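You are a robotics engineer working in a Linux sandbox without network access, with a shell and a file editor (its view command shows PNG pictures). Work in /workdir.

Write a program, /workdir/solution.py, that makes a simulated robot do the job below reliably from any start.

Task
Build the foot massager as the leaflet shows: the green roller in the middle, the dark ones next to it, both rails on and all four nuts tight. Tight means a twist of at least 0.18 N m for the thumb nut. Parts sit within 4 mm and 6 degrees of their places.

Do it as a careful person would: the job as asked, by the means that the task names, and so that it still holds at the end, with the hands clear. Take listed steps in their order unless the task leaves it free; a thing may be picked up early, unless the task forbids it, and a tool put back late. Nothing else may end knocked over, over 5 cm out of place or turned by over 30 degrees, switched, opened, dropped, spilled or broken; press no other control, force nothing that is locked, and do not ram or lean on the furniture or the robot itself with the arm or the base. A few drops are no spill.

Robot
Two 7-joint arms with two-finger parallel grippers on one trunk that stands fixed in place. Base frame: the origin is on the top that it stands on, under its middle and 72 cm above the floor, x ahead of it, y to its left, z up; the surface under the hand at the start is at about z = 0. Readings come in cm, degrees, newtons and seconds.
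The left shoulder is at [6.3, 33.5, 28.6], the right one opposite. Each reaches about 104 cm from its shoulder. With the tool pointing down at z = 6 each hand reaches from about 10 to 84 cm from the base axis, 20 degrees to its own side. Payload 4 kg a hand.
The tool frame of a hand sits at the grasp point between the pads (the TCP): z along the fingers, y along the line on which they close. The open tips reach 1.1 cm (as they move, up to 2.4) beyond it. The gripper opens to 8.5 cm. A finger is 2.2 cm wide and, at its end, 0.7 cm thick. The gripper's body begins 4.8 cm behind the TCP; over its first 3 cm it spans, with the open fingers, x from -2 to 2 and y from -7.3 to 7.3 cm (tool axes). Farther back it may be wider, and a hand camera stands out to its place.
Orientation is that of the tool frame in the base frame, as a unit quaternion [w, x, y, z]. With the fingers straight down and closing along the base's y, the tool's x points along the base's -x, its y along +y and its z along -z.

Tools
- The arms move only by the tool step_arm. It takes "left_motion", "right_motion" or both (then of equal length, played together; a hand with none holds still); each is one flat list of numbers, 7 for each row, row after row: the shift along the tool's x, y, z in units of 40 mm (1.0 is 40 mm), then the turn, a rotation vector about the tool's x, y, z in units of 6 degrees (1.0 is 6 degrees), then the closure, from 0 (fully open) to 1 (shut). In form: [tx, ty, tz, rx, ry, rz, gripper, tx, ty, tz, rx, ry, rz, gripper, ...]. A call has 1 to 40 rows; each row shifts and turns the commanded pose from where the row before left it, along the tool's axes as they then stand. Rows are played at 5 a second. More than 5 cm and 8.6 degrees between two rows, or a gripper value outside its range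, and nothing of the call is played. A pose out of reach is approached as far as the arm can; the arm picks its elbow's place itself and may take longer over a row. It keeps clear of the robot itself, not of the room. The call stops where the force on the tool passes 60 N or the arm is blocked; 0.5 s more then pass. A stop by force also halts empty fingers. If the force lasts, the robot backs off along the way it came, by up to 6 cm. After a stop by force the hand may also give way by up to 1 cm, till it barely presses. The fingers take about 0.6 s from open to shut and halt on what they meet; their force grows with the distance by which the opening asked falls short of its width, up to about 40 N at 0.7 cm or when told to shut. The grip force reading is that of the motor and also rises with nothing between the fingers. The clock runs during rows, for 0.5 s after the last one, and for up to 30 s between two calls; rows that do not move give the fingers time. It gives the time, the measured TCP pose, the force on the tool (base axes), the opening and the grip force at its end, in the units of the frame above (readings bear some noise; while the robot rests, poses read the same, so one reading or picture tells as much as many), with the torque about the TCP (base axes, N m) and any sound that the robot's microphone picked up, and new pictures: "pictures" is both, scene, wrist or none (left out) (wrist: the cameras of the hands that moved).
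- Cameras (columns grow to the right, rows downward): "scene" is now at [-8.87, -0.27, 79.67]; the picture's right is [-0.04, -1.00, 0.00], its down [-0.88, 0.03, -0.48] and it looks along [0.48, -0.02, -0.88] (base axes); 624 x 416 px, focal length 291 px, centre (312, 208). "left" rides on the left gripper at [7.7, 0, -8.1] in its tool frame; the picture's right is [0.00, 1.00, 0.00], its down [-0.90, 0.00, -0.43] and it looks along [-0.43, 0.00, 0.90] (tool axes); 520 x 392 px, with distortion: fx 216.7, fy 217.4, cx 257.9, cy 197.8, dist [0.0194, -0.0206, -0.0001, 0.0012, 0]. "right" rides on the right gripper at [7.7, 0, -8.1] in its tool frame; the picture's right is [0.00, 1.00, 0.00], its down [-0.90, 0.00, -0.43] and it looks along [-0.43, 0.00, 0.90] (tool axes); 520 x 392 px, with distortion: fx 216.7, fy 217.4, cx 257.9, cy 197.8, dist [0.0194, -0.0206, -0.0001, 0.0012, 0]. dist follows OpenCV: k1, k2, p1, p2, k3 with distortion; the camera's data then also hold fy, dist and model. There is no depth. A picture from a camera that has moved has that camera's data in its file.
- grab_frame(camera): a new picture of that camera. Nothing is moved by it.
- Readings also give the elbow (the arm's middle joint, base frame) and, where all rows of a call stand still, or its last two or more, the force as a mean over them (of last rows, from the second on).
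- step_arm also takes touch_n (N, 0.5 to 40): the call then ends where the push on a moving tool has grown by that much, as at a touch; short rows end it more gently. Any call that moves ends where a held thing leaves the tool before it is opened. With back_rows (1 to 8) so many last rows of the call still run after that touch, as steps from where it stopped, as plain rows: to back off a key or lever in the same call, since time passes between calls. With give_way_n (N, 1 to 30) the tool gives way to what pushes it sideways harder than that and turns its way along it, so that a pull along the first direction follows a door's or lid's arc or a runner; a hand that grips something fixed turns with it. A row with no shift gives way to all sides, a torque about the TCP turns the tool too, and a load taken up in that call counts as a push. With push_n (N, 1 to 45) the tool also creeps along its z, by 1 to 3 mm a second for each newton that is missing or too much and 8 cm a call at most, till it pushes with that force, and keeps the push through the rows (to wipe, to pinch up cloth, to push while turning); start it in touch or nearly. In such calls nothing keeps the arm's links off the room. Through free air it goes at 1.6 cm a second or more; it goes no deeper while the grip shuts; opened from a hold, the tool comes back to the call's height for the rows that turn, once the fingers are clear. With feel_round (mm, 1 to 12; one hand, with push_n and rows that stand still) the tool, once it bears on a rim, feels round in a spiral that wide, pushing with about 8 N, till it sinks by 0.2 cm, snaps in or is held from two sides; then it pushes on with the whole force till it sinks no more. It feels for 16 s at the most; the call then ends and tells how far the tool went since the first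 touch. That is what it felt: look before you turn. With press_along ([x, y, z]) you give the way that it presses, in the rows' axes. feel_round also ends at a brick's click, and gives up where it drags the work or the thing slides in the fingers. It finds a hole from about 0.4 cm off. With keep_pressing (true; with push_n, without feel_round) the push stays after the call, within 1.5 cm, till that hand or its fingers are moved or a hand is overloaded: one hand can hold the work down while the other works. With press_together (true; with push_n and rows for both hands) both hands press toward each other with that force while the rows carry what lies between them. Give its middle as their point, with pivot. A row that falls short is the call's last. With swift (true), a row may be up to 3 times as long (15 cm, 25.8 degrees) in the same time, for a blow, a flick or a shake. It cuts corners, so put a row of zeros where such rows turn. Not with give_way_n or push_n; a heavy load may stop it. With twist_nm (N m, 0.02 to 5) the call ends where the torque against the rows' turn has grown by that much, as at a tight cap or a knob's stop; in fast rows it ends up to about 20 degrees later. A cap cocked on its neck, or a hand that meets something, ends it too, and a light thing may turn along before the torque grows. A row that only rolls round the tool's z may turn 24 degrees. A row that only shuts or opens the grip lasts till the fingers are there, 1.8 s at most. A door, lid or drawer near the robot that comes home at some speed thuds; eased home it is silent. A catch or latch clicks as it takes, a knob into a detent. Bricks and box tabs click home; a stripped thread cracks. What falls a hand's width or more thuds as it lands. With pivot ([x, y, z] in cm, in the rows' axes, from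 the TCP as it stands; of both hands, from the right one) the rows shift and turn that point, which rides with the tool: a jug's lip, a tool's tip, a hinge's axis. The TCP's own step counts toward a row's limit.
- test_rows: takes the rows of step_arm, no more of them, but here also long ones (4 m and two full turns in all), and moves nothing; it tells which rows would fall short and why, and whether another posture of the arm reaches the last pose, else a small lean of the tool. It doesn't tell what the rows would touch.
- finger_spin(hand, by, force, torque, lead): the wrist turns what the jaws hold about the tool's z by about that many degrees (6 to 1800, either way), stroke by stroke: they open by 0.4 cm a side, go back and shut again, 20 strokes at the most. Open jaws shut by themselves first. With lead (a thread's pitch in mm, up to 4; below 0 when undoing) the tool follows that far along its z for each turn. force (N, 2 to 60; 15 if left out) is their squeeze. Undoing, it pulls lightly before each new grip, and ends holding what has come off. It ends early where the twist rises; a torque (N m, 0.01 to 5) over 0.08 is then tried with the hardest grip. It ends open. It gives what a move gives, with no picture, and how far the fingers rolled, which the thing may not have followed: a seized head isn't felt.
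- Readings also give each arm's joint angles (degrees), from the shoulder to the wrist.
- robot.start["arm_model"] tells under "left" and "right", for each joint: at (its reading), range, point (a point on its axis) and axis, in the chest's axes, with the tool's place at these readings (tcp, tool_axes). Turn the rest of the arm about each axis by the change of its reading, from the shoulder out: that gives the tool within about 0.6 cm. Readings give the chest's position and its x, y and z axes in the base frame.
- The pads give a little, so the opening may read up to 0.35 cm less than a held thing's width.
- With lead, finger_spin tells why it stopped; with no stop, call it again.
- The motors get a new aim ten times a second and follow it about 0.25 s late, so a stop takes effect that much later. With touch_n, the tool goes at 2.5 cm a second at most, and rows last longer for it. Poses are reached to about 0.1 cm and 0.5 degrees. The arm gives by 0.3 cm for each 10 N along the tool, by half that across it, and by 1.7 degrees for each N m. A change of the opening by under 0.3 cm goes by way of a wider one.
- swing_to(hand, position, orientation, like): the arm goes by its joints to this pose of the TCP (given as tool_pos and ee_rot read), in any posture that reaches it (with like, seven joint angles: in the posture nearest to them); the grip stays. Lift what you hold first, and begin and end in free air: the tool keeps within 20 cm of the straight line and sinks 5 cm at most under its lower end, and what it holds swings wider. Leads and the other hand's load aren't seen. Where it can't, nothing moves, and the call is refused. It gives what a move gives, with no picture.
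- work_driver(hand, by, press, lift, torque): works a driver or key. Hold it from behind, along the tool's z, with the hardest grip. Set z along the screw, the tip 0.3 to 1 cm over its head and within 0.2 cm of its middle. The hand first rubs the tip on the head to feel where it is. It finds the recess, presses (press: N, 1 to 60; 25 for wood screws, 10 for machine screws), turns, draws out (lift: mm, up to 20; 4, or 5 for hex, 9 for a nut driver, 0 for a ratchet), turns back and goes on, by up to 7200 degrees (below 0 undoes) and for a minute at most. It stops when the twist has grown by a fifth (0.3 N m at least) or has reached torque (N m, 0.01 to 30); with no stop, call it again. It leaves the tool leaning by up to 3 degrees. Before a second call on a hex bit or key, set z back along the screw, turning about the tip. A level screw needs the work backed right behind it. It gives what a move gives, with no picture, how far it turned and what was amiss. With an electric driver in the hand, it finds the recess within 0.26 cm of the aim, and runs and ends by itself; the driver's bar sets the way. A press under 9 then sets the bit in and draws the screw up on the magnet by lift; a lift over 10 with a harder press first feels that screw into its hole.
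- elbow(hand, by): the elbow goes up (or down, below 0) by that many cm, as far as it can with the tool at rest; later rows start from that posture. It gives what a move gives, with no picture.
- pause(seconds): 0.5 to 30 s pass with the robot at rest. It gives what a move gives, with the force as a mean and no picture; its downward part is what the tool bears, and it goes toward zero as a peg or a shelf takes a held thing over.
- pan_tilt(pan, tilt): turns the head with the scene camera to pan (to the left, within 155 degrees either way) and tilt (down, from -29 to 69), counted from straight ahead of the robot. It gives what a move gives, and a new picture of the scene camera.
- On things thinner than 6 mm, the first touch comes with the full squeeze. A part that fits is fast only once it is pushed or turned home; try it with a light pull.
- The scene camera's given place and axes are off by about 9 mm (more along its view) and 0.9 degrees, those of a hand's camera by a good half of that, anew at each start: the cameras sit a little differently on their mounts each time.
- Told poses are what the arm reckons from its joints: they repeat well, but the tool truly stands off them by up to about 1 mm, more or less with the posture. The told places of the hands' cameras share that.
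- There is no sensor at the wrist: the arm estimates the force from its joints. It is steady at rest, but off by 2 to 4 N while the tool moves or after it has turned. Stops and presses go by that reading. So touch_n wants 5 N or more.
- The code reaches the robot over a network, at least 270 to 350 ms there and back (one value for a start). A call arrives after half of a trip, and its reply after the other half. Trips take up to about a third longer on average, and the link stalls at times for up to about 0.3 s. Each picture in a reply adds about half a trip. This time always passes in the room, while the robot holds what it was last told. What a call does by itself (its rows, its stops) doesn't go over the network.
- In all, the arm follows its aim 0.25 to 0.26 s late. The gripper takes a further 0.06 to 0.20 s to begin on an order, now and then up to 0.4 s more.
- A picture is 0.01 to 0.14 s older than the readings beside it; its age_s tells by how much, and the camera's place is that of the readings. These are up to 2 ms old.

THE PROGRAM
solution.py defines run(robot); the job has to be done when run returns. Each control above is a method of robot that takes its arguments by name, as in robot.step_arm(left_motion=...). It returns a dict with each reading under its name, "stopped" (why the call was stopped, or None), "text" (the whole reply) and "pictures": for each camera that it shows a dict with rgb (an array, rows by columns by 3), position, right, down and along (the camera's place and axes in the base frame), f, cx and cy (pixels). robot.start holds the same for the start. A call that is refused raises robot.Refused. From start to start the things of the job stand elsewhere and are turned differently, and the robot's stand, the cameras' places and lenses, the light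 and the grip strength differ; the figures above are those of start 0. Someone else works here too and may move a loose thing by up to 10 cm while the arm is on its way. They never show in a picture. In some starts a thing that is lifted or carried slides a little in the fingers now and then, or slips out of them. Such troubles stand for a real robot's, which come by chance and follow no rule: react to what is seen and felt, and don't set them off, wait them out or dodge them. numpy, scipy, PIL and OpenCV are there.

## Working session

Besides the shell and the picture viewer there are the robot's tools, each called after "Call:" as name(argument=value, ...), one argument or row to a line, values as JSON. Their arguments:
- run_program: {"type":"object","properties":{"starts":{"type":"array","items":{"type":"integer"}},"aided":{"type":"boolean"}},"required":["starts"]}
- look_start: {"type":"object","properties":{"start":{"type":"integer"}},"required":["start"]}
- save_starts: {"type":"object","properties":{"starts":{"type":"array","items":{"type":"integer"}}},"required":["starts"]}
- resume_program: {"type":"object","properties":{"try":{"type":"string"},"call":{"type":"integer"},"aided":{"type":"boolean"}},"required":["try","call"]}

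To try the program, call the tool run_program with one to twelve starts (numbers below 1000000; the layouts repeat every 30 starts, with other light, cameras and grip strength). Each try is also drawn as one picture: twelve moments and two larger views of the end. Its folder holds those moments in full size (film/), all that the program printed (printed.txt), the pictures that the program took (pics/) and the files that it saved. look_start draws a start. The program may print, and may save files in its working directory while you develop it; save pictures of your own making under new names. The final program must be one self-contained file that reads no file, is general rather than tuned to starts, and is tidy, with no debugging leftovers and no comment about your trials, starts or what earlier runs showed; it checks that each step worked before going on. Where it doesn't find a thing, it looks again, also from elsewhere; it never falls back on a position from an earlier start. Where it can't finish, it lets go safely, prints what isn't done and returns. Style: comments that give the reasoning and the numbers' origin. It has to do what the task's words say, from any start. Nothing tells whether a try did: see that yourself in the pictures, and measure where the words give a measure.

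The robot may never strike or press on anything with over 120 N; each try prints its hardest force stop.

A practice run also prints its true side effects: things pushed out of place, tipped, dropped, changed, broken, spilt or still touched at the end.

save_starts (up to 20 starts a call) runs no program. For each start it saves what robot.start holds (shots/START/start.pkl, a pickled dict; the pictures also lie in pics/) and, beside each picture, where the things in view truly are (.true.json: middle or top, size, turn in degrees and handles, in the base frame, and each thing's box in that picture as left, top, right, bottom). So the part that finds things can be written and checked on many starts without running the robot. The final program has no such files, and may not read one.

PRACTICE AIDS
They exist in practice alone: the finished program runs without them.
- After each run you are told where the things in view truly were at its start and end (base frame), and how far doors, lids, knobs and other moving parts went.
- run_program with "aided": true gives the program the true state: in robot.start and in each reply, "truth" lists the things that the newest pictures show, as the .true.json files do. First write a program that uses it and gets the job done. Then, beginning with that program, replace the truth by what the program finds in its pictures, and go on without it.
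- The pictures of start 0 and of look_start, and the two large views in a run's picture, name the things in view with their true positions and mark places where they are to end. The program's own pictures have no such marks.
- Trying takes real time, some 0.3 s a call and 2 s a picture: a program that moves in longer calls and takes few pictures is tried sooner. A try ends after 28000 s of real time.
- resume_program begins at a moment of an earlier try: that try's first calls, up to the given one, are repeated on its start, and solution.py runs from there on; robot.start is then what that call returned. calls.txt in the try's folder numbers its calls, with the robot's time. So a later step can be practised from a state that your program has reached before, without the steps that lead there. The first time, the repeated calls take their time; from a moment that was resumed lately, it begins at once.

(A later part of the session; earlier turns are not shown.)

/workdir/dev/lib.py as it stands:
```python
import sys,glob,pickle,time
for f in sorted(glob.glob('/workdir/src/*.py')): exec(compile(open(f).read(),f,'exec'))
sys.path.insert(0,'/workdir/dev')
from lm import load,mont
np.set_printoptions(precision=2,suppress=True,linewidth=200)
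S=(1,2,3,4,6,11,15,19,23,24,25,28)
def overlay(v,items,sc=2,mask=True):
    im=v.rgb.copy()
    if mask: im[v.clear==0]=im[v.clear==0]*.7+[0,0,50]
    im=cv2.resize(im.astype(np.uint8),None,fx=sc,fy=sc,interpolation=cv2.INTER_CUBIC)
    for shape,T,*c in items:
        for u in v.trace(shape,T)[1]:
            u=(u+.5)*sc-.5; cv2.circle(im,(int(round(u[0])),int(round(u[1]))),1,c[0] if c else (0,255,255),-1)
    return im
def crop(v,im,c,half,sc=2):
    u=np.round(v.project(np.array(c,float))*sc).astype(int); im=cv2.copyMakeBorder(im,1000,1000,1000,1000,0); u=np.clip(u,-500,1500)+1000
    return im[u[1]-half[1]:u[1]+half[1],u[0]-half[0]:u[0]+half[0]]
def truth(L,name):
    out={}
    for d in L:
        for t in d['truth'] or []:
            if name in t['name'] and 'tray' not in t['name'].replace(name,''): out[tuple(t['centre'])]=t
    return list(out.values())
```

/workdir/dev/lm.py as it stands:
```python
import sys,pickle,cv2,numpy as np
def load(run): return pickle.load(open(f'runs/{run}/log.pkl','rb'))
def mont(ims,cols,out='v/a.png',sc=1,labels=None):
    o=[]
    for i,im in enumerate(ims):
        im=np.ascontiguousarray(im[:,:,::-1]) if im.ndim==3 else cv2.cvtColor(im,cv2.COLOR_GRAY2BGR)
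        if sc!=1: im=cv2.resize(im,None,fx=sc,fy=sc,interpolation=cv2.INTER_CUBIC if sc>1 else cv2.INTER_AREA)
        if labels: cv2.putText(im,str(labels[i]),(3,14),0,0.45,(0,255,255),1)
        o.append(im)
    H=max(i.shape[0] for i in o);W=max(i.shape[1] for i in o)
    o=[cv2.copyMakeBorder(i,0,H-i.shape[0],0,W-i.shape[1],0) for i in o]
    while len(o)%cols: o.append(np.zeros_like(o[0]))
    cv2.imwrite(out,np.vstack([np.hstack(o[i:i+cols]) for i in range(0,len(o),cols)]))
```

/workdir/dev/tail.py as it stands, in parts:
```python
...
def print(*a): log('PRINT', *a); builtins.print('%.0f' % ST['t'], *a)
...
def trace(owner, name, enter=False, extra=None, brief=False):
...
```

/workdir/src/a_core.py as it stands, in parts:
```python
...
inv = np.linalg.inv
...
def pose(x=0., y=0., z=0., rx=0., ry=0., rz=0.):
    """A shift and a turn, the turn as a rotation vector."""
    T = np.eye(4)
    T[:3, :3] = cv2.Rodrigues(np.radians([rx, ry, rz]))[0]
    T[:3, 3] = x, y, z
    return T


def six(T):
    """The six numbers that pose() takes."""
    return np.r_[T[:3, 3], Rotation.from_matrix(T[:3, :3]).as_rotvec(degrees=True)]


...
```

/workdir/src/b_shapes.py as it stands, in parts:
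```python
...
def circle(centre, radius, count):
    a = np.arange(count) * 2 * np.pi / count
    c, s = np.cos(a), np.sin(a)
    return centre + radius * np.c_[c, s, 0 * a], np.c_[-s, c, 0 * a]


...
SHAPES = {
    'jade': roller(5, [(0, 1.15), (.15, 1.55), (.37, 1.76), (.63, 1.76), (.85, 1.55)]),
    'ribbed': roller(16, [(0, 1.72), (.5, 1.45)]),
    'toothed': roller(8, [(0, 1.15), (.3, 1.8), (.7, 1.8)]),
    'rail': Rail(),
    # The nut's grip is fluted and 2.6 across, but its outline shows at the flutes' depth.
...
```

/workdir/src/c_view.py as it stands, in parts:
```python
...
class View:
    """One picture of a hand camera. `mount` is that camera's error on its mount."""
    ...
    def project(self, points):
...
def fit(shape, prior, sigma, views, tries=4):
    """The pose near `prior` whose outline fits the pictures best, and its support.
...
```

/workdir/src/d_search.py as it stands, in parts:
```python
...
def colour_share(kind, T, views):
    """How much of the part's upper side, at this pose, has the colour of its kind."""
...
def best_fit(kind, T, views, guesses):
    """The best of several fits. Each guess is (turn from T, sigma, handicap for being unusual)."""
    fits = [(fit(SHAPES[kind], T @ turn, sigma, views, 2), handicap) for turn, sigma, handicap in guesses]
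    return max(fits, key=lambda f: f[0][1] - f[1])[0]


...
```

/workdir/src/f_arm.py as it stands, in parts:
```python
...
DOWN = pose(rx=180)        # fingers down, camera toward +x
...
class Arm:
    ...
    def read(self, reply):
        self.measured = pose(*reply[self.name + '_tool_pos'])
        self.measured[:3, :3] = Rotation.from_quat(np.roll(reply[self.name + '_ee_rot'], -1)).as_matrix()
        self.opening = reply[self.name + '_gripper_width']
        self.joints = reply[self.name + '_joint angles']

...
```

```bash
cd /workdir && grep -v "CALL step_arm\|best_fit" runs/015_start0/log.txt | awk '$2>300' | cut -c1-230 | head -90
```

```text
 126  300.3   fit_loose [rail [v36 v37]] -> <34.47 -40.53 1.49 h158.1 s4.8> TRUE [34.5, -40.5, 1.5] y-22.0 t5
 126  300.3   plan [ rail [-1] [right]] -> [3.51 right <37.10 -41.95 3.59 f-22.2 l9> <2.80 0.00 2.33 f0.0 l0> 3.60] 
 128  305.7   feel [ right] -> 0.00 <37.10 -41.95 3.59 f-22.2 l9> at <37.14 -41.91 3.49 f-22.2 l9>
 129  307.1   set_fingers [ right 0] -> None 2.03
 131  314.4   see_load [ right v38] -> None in tool [-2.84 -0.01  2.35 -0.01 -0.08  0.06] TRUE [31.5, 3.0, 8.2] y94.0 t6
 131  314.4   fit_frame [ [v38] [0.25 0.25 0.12 0.15 0.15 0.60]] -> [<36.27 3.30 0.07 h-86.0 s0.1> 0.84] TRUE [36.3, 3.3, 3.5] y-86.0 t0
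 133  318.7   feel [ right 0.30] -> 0.00 <28.71 5.62 8.88 f94.1 l0> at <28.67 5.65 8.90 f94.5 l0>
 134  319.8   see_load [ right v39] -> None in tool [-2.84 -0.01  2.36 -0.01  0.06  0.05] TRUE [28.9, 2.8, 6.6] y94.0 t5
 134  319.8   height_over [ right] -> 1.25 
 135  322.2   feel [ right 0.30] -> 0.00 <28.58 5.60 7.43 f94.4 l0> at <28.70 5.64 7.59 f94.5 l1>
 136  323.4   set_fingers [ right 2.90] -> None 2.89
 139  330.3  rail_is_seated [ right -1] -> True TRUE [28.9, 2.9, 5.3] y94.0 t0
 139  330.3  > mount_nut [] real 342 cpu 28
 139  330.3   plan [ nut [[-1 -1] [-1 1] [1 -1] [1 1]] [left right]] -> [2.57 right <26.04 28.00 3.40 f75.0 l0> <0.00 0.00 2.10 f0.0 l0> 4.05] 
 139  330.3   plan [ nut [[-1 -1] [-1 1] [1 -1] [1 1]] [left right]] -> [0.87 right <26.01 -17.97 3.41 f45.0 l0> <0.00 0.00 2.10 f0.0 l0> 4.05] 
 139  330.3   plan [ nut [[-1 -1] [-1 1] [1 -1] [1 1]] [left right]] -> [2.53 right <27.03 -23.52 3.48 f30.0 l6> <0.22 0.00 2.09 f0.0 l6> 4.05] 
 141  336.6   fit_loose [nut [v42 v43]] -> <25.98 -18.03 1.39 h-0.0 s0.0> TRUE [26.0, -18.0, 1.4] y-90.0 t0
 141  336.6   plan [ nut [[-1 -1] [-1 1] [1 -1] [1 1]] [right]] -> [0.85 right <25.98 -18.03 3.50 f45.0 l0> <0.00 0.00 2.10 f0.0 l0> 4.05] 
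 143  341.4   feel [ right] -> 0.00 <25.98 -18.03 3.50 f45.0 l0> at <26.05 -17.98 3.55 f44.8 l0>
 144  342.7   set_fingers [ right 0] -> None 2.6
 146  348.1   see_load [ right v44] -> None in tool [0.06 0.02 2.09 0.   0.01 0.  ] TRUE [44.3, -4.4, 8.9] y-131.0 t0
 146  348.1   fit_frame [ [v44] [0.25 0.25 0.12 0.15 0.15 0.60]] -> [<36.39 3.30 0.03 h-86.0 s0.1> 0.90] TRUE [36.3, 3.3, 3.5] y-86.0 t0
 148  351.8   feel [ right 0.25] -> 0.41 <44.31 -4.54 8.92 f4.0 l0> at <44.30 -4.55 9.33 f3.9 l0>
 148  351.8   height_over [ right] -> 0.61 
 148  351.8   > tighten [ right [1 1]] real 378 cpu 30
 149  414.1    CALL finger_spin {'hand': 'right', 'by': 1700, 'lead': 1.0} None {'fingers rolled': 890.0, 'strokes': 6} [44.29, -4.55, 9.12] [65.3, 43.5, 46.8, 99.7, -39.0, 53.7, -168.7] 3.88
 150  486.2    CALL finger_spin {'hand': 'right', 'by': 1200, 'lead': 1.0, 'torque': 0.3} None {'fingers rolled': 910.0, 'strokes': 6} [44.28, -4.57, 9.04] [69.4, 46.9, 54.4, 99.1, -44.0, 57.9, -175.7] 3.88
 151  537.0    CALL finger_spin {'hand': 'right', 'by': 700, 'lead': 1.0, 'torque': 0.3} the twist at the wrist rose to the torque asked for {'fingers rolled': 403.0, 'strokes': 5} [44.27, -4.61, 9.04] [38.6, 36.7, 3.3, 98.5, -2.8
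 152  538.6  > mount_nut [] real 578 cpu 30
 152  538.6   plan [ nut [[-1 -1] [-1 1] [1 -1]] [left right]] -> [2.63 right <26.04 28.00 3.40 f75.0 l0> <0.00 0.00 2.10 f0.0 l0> 4.05] 
 152  538.6   plan [ nut [[-1 -1] [-1 1] [1 -1]] [left right]] -> [2.59 right <27.03 -23.52 3.48 f30.0 l6> <0.22 0.00 2.09 f0.0 l6> 4.05] 
 154  544.4   fit_loose [nut [v45 v46]] -> None TRUE [26.8, -23.6, 1.4] y-131.0 t0
 154  544.4  PRINT Trying again: the nut is no longer where it was.
 154  544.4  > clear_up [] real 583 cpu 31
 155  546.2   set_fingers [ right 5.01] -> None 5.0
 156  548.1  > mount_nut [] real 585 cpu 32
 156  548.1   > survey [ nut] real 585 cpu 32
 157  550.6    search_frame [ [v47 v48]] -> True <36.35 3.32 -0.04 h-85.9 s0.0>
 157  550.6    search_parts [ [v47 v48]] -> None nut[<26.91 -23.62 1.40 h0.0 s0.3> <25.96 27.99 1.26 h-0.0 s0.8>] trays [<36.00 -26.50 0.00 h0.0 s0.0> <36.00 36.50 0.00 h0.0 s0.0>] leaflet <51.25 5.00 0.00 h0.0 s0.0>
 157  550.6   plan [ nut [[-1 -1] [-1 1] [1 -1]] [left right]] -> [2.59 right <27.09 -23.50 3.50 f30.0 l6> <0.22 0.00 2.09 f0.0 l6> 4.05] 
 157  550.6   plan [ nut [[-1 -1] [-1 1] [1 -1]] [left right]] -> [2.65 right <25.98 27.99 3.36 f75.0 l1> <0.00 0.00 2.10 f0.0 l0> 4.05] 
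 159  559.3   fit_loose [nut [v49 v50]] -> <26.79 -23.66 1.38 h-0.0 s0.0> TRUE [26.8, -23.6, 1.4] y-131.0 t0
 159  559.3   plan [ nut [[-1 -1] [-1 1] [1 -1]] [right]] -> [2.67 right <26.94 -23.51 3.48 f45.0 l6> <0.22 0.00 2.09 f0.0 l6> 4.05] 
 161  564.6   feel [ right] -> 0.00 <26.94 -23.51 3.48 f45.0 l6> at <26.99 -23.42 3.50 f44.9 l6>
 162  566.0   set_fingers [ right 0] -> None 2.6
 164  571.2   see_load [ right v51] -> None in tool [ 0.01  0.03  2.1   0.    5.99 -0.  ] TRUE [29.5, -5.5, 8.8] y-172.0 t0
 164  571.2   fit_frame [ [v51] [0.25 0.25 0.12 0.15 0.15 0.60]] -> [<36.25 3.33 -0.06 h-85.8 s0.0> 0.89] TRUE [36.3, 3.3, 3.5] y-86.0 t0
 166  574.6   feel [ right 0.25] -> 0.95 <29.70 -5.55 8.83 f4.2 l6> at <29.78 -5.51 9.78 f4.2 l6>
 166  574.6   height_over [ right] -> 1.15 
 168  577.2   see_load [ right v52] -> None in tool [ 0.01  0.03  2.1   0.01  5.99 -0.  ] TRUE [29.4, -5.5, 8.8] y-172.0 t0
 168  577.2   fit_frame [ [v52] [0.25 0.25 0.12 0.15 0.15 0.60]] -> [<36.20 3.30 -0.18 h-85.7 s0.0> 0.89] TRUE [36.3, 3.3, 3.5] y-86.0 t0
 170  580.8   feel [ right 0.25] -> 0.57 <29.81 -5.57 8.72 f4.3 l6> at <29.79 -5.58 9.28 f4.1 l6>
 170  580.8   height_over [ right] -> 0.76 
 171  582.1   set_fingers [ right 3.80] -> None 3.88
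 172  583.4   > tighten [ right [1 -1]] real 615 cpu 37
 173  647.0    CALL finger_spin {'hand': 'right', 'by': 1700, 'lead': 1.0} None {'fingers rolled': 900.0, 'strokes': 6} [29.49, -5.63, 9.07] [91.2, 39.0, 62.5, 121.5, -48.0, 49.8, -175.1] 3.84
 174  719.5    CALL finger_spin {'hand': 'right', 'by': 1200, 'lead': 1.0, 'torque': 0.3} None {'fingers rolled': 900.0, 'strokes': 6} [29.49, -5.63, 8.86] [90.8, 38.8, 61.7, 122.0, -48.4, 48.7, -175.4] 3.8
 175  777.8    CALL finger_spin {'hand': 'right', 'by': 700, 'lead': 1.0, 'torque': 0.3} the twist at the wrist rose to the torque asked for {'fingers rolled': 412.0, 'strokes': 6} [29.5, -5.63, 8.85] [54.8, 26.6, 7.8, 120.8, -6.9
 176  779.5  > mount_nut [] real 809 cpu 37
 176  779.5   plan [ nut [[-1 -1] [-1 1]] [left right]] -> [3.01 right <25.98 27.99 3.36 f75.0 l1> <0.00 0.00 2.10 f0.0 l0> 4.05] 
 179  787.9   fit_loose [nut [v53 v54]] -> <26.00 27.93 1.34 h0.0 s0.0> TRUE [26.0, 28.0, 1.4] y-90.0 t0
 179  787.9   plan [ nut [[-1 -1] [-1 1]] [right]] -> [2.97 right <26.00 27.93 3.44 f75.0 l0> <0.00 0.00 2.10 f0.0 l0> 4.05] 
 181  792.6   feel [ right] -> 0.00 <26.00 27.93 3.44 f75.0 l0> at <26.01 27.92 3.40 f75.4 l1>
 182  793.9   set_fingers [ right 0] -> None 2.39
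 184  799.5   see_load [ right v55] -> None in tool [ 0.08 -0.01  2.09  0.01  0.    0.  ] TRUE [43.1, 12.3, 8.6] y-153.0 t0
 184  799.5   fit_frame [ [v55] [0.25 0.25 0.12 0.15 0.15 0.60]] -> [<36.30 3.32 -0.10 h-86.1 s0.1> 0.89] TRUE [36.3, 3.3, 3.5] y-86.0 t0
 186  803.5   feel [ right 0.25] -> 0.45 <43.04 12.18 8.79 f3.9 l0> at <43.04 12.16 9.24 f3.7 l0>
 186  803.5   height_over [ right] -> 0.65 
 186  803.5   > tighten [ right [-1 1]] real 829 cpu 38
 187  865.8    CALL finger_spin {'hand': 'right', 'by': 1700, 'lead': 1.0} None {'fingers rolled': 860.0, 'strokes': 6} [43.11, 12.16, 9.08] [68.6, 51.8, 36.5, 74.5, -32.0, 63.2, -165.0] 3.59
 188  937.9    CALL finger_spin {'hand': 'right', 'by': 1200, 'lead': 1.0, 'torque': 0.3} None {'fingers rolled': 900.0, 'strokes': 6} [43.12, 12.2, 8.86] [68.7, 52.3, 36.1, 73.7, -30.7, 63.5, -166.9] 3.59
 189  989.3    CALL finger_spin {'hand': 'right', 'by': 700, 'lead': 1.0, 'torque': 0.3} the twist at the wrist rose to the torque asked for {'fingers rolled': 412.0, 'strokes': 5} [43.08, 12.18, 8.77] [48.4, 49.0, -4.3, 72.9, 4.2
 190  990.9  > mount_nut [] real 1023 cpu 39
 190  990.9   > survey [ nut] real 1023 cpu 39
 191  994.6    search_frame [ [v56 v57]] -> True <36.48 3.38 0.04 h-86.0 s0.0>
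 191  994.6    search_parts [ [v56 v57]] -> None  trays [<36.00 -26.50 0.00 h0.0 s0.0> <36.00 36.50 0.00 h0.0 s0.0>] leaflet <51.25 5.00 0.00 h0.0 s0.0>
 192  999.8    search_parts [ [v58 v59]] -> None nut[<25.96 36.04 1.24 h-0.0 s0.9>] trays [<36.00 -26.50 0.00 h0.0 s0.0> <36.00 36.50 0.00 h0.0 s0.0>] leaflet <51.25 5.00 0.00 h0.0 s0.0>
 192  999.8   plan [ nut [[-1 -1]] [left right]] -> [3.23 left <26.42 36.05 3.29 f-0.0 l13> <0.44 0.00 2.06 f0.0 l12> 4.05] 
 195 1008.4   fit_loose [nut [v60 v61]] -> <25.98 36.03 1.28 h0.0 s0.0> TRUE [26.0, 36.0, 1.4] y-90.0 t0
 195 1008.4   plan [ nut [[-1 -1]] [left]] -> [3.19 left <26.41 36.03 3.34 f0.0 l12> <0.44 0.00 2.06 f0.0 l12> 4.05] 
 197 1013.1   feel [ left] -> 0.00 <26.41 36.03 3.34 f0.0 l12> at <26.43 36.06 3.43 f0.2 l12>
 198 1014.4   set_fingers [ left 0] -> None 2.6
 200 1020.0   see_load [ left v62] -> None in tool [ 0.   -0.01  2.09  0.01 11.97 -0.  ] TRUE [28.5, 11.3, 8.9] y-86.0 t1
 200 1020.0   fit_frame [ [v62] [0.25 0.25 0.12 0.15 0.15 0.60]] -> [<36.33 3.42 -0.00 h-85.8 s0.0> 0.88] TRUE [36.3, 3.3, 3.5] y-86.0 t0
 202 1023.9   feel [ left 0.25] -> 0.41 <28.76 11.27 8.85 f4.2 l12> at <28.76 11.23 9.25 f4.1 l12>
 202 1023.9   height_over [ left] -> 0.60 
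 203 1025.8   set_fingers [ left 3.80] -> None 3.8
 204 1027.3   > tighten [ left [-1 -1]] real 1050 cpu 42
 205 1092.4    CALL finger_spin {'hand': 'left', 'by': 1700, 'lead': 1.0} None {'fingers rolled': 1000.0, 'strokes': 6} [28.29, 11.22, 9.09] [-2.8, 46.4, -72.9, 127.3, 59.3, 54.7, 168.3] 3.88
 206 1151.8    CALL finger_spin {'hand': 'left', 'by': 1200, 'lead': 1.0, 'torque': 0.3} None {'fingers rolled': 720.0, 'strokes': 5} [28.38, 11.16, 8.91] [-3.5, 47.9, -74.1, 127.2, 60.3, 55.7, 167.7] 3.88
```

```bash
cd /workdir && cat >> dev/lib.py <<'E'
def rview(run,i,mount=None):
    d=pickle.load(open(f'/workdir/runs/{run}/views/{i}.pkl','rb')); p=dict(d['pic']); p['rgb']=cv2.imdecode(p['rgb'],1)
    v=View(p,d['w'],d['mount'] if mount is None else mount); v.truth=d['truth']; v.w=d['w']; v.n=d['n']; return v
def zoom(v,c,half,sc,items=(),mask=False):
    u=v.project(np.array(c,float)); M=np.array([[sc,0,half*sc-u[0]*sc],[0,sc,half*sc-u[1]*sc]],float)
    src=v.rgb.copy()
    if mask: src[v.clear==0]=src[v.clear==0]*.7+[0,0,50]
    im=cv2.warpAffine(src.clip(0,255).astype(np.uint8),M,(int(2*half*sc),int(2*half*sc)),flags=cv2.INTER_CUBIC)
    for shape,T,*col in items:
        for p in v.trace(shape,T)[1]:
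            q=M@[*p,1]; cv2.circle(im,(int(round(q[0])),int(round(q[1]))),1,col[0] if col else (0,255,255),-1)
    return im
def save(name,ims,n=3):
    while len(ims)%n: ims=ims+[0*ims[0]]
    cv2.imwrite('/workdir/v/'+name,np.vstack([np.hstack(ims[i:i+n]) for i in range(0,len(ims),n)])[...,::-1])
E
cat > /tmp/a.py <<'E'
exec(open('/workdir/dev/lib.py').read())
ims=[]
for run,i,x,z,p in (('015_start1',44,.13,2.07,0),('015_start1',55,.03,2.05,0),('015_start0',44,.06,2.1,0),('015_start0',51,0,2.1,6),('015_start0',55,.08,2.1,0),('015_start0',62,0,2.1,12)):
    v=rview(run,i); T=v.tool@pose(x,0,z)@pose(ry=-p)@DOWN
    print(v.mount, v.w)
    ims.append(zoom(v,T[:3,3],45,5,[(SHAPES['nut'],T)],True))
save('a.png',ims)
E
python /tmp/a.py
```

```text
[ 0.56  0.33 -0.44 -0.33  0.05  0.11] 2.41
[ 0.56  0.33 -0.44 -0.33  0.05  0.11] 2.55
[-0.03 -0.43  0.33 -0.13  0.42 -0.01] 2.6
[-0.03 -0.43  0.33 -0.13  0.42 -0.01] 2.6
[-0.03 -0.43  0.33 -0.13  0.42 -0.01] 2.39
[-0.12  0.04 -0.22  0.7  -0.49  0.73] 2.6
```

View /workdir/v/a.png

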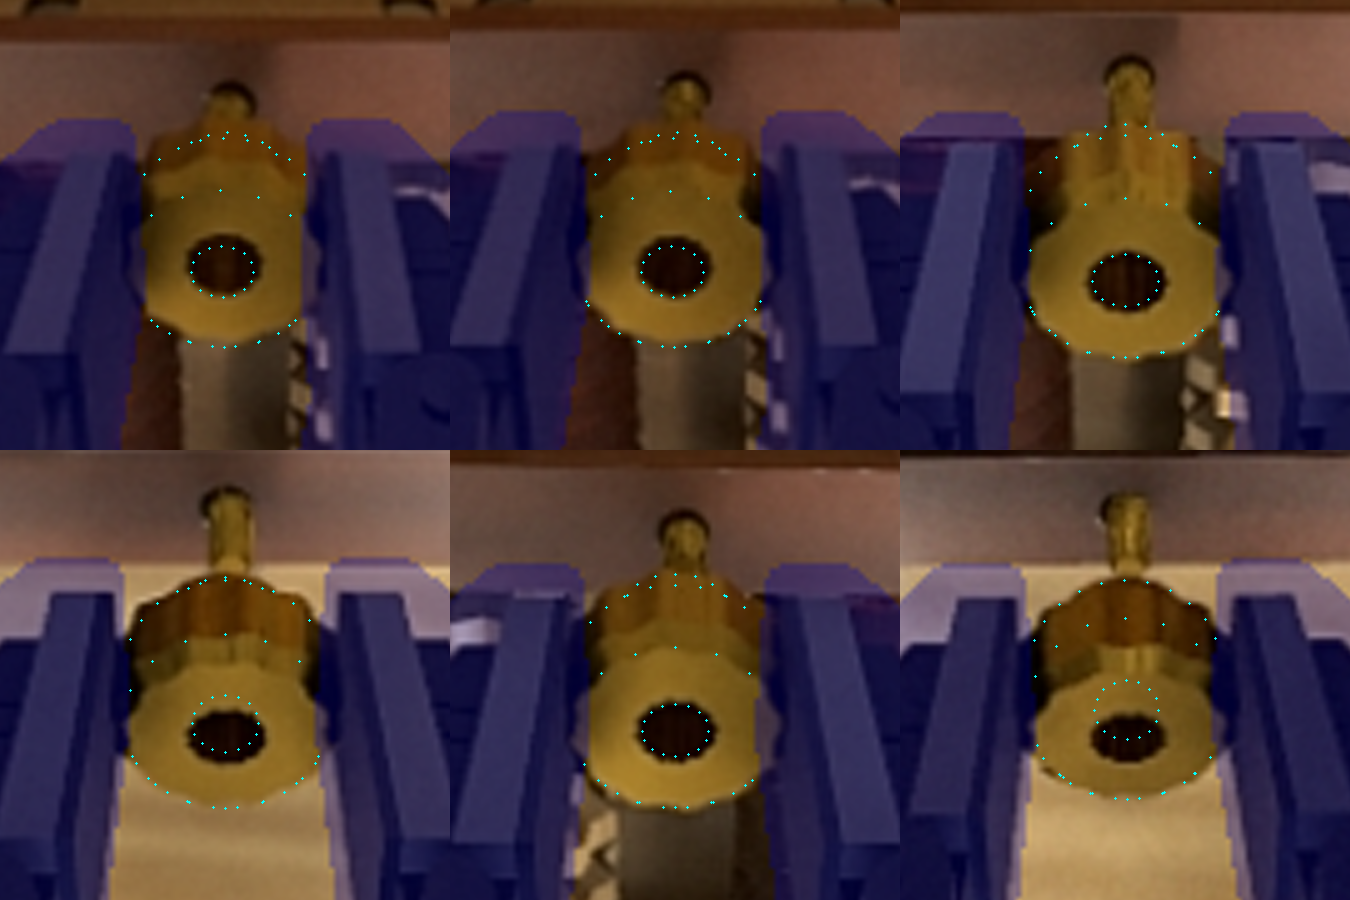

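```bash
cd /workdir && cat > /tmp/a.py <<'E'
exec(open('/workdir/dev/lib.py').read())
class Ring:
    def __init__(s,r): s.r=r
    def outline(s,eye): return circle([0,0,.9],s.r,32)
ims=[]
for run,i,x,z,p in (('015_start1',44,.13,2.04,0),('015_start1',55,.03,2.05,0),('015_start0',44,.06,2.15,0),('015_start0',51,0,2.1,6),('015_start0',55,.08,2.0,0),('015_start0',62,0,2.1,12)):
    v=rview(run,i); g=pose(ry=p)@DOWN@pose(z=-z); T=v.tool@inv(g)
    out=[]
    for r in (.37,.39,.41,.43):
        F,s=fit(Ring(r),T,[.3,.1,.5,.1,5,0],[v],2); out.append('%.2f: %s %.2f'%(r,six(inv(T)@F)[[0,1,2,4]],s))
    print(*out,sep=' | ')
    F,s=fit(Ring(.41),T,[.3,.1,.02,.1,1,0],[v],2)
    ims.append(zoom(v,T[:3,3],45,5,[(Ring(.41),F),(SHAPES['nut'],F,(255,0,0))],True))
save('a.png',ims)
vs=[rview('015_start0',i) for i in (45,46)]
T=pose(27.03-.22,-23.52,1.4)
for g in [(pose(), [.4, .4, .3, 0, 0, 0], 0), (pose(), [.4,.4,.3,12,12,0], .04),(pose(rx=180), [.4, .4, .3, 0, 0, 0], .02)]:
    F,s=best_fit('nut',pose(*T[:2,3],1.2),vs,[g]); print(six(F),s,colour_share('nut',F,vs),colour_share('nut',F,vs[-1:]))
save('b.png',[zoom(v,T[:3,3],40,5,[(SHAPES['nut'],pose(26.8,-23.65,1.4))]) for v in vs],2)
E
python /tmp/a.py; grep "^ 154" runs/015_start0/log.txt | cut -c1-40,300-900 | grep -v CALL | rev | cut -c1-100 | rev
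```

```text
0.37: [ 0.34 -0.03  0.24  5.32] 0.80 | 0.39: [ 0.26 -0.03  0.08  3.13] 0.85 | 0.41: [ 0.14 -0.02 -0.13  1.03] 0.86 | 0.43: [ 0.01 -0.01 -0.34 -1.03] 0.86
0.37: [ 0.27 -0.04  0.31  4.85] 0.82 | 0.39: [ 0.16 -0.03  0.13  2.65] 0.85 | 0.41: [ 0.04 -0.02 -0.08  0.54] 0.86 | 0.43: [-0.09 -0.01 -0.28 -1.51] 0.85
0.37: [ 0.25 -0.01  0.37  4.37] 0.81 | 0.39: [ 0.15 -0.01  0.22  2.14] 0.85 | 0.41: [ 0.02 -0.01  0.03  0.1 ] 0.86 | 0.43: [-0.12 -0.01 -0.16 -1.8 ] 0.86
0.37: [ 0.22 -0.01  0.24  3.25] 0.81 | 0.39: [ 0.13 -0.01  0.13  1.17] 0.85 | 0.41: [-0.01 -0.01 -0.02 -0.69] 0.86 | 0.43: [-0.14 -0.01 -0.16 -2.47] 0.85
0.37: [ 0.28 -0.01  0.22  4.03] 0.82 | 0.39: [ 0.18 -0.01  0.06  1.8 ] 0.85 | 0.41: [ 0.04 -0.01 -0.13 -0.23] 0.86 | 0.43: [-0.09 -0.01 -0.31 -2.11] 0.85
0.37: [ 0.19 -0.01  0.21  3.8 ] 0.82 | 0.39: [ 0.1  -0.01  0.12  1.79] 0.86 | 0.41: [-0.03 -0.01 -0.01 -0.08] 0.86 | 0.43: [-0.14 -0.02 -0.12 -1.86] 0.85
[ 26.79 -23.64   1.38  -0.     0.     0.  ] 0.723231846148117 0.4924323571422113 0.9090119178849037
[ 26.78 -23.66   1.37  -1.78   0.58  -0.  ] 0.721801394057305 0.4920129422788267 0.908916261461046
[ 26.8  -23.79   1.67 180.     0.     0.  ] 0.5109083530879733 0.5584026013732588 0.8109980881816209bash: rev: command not found
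bash: rev: command not found
```

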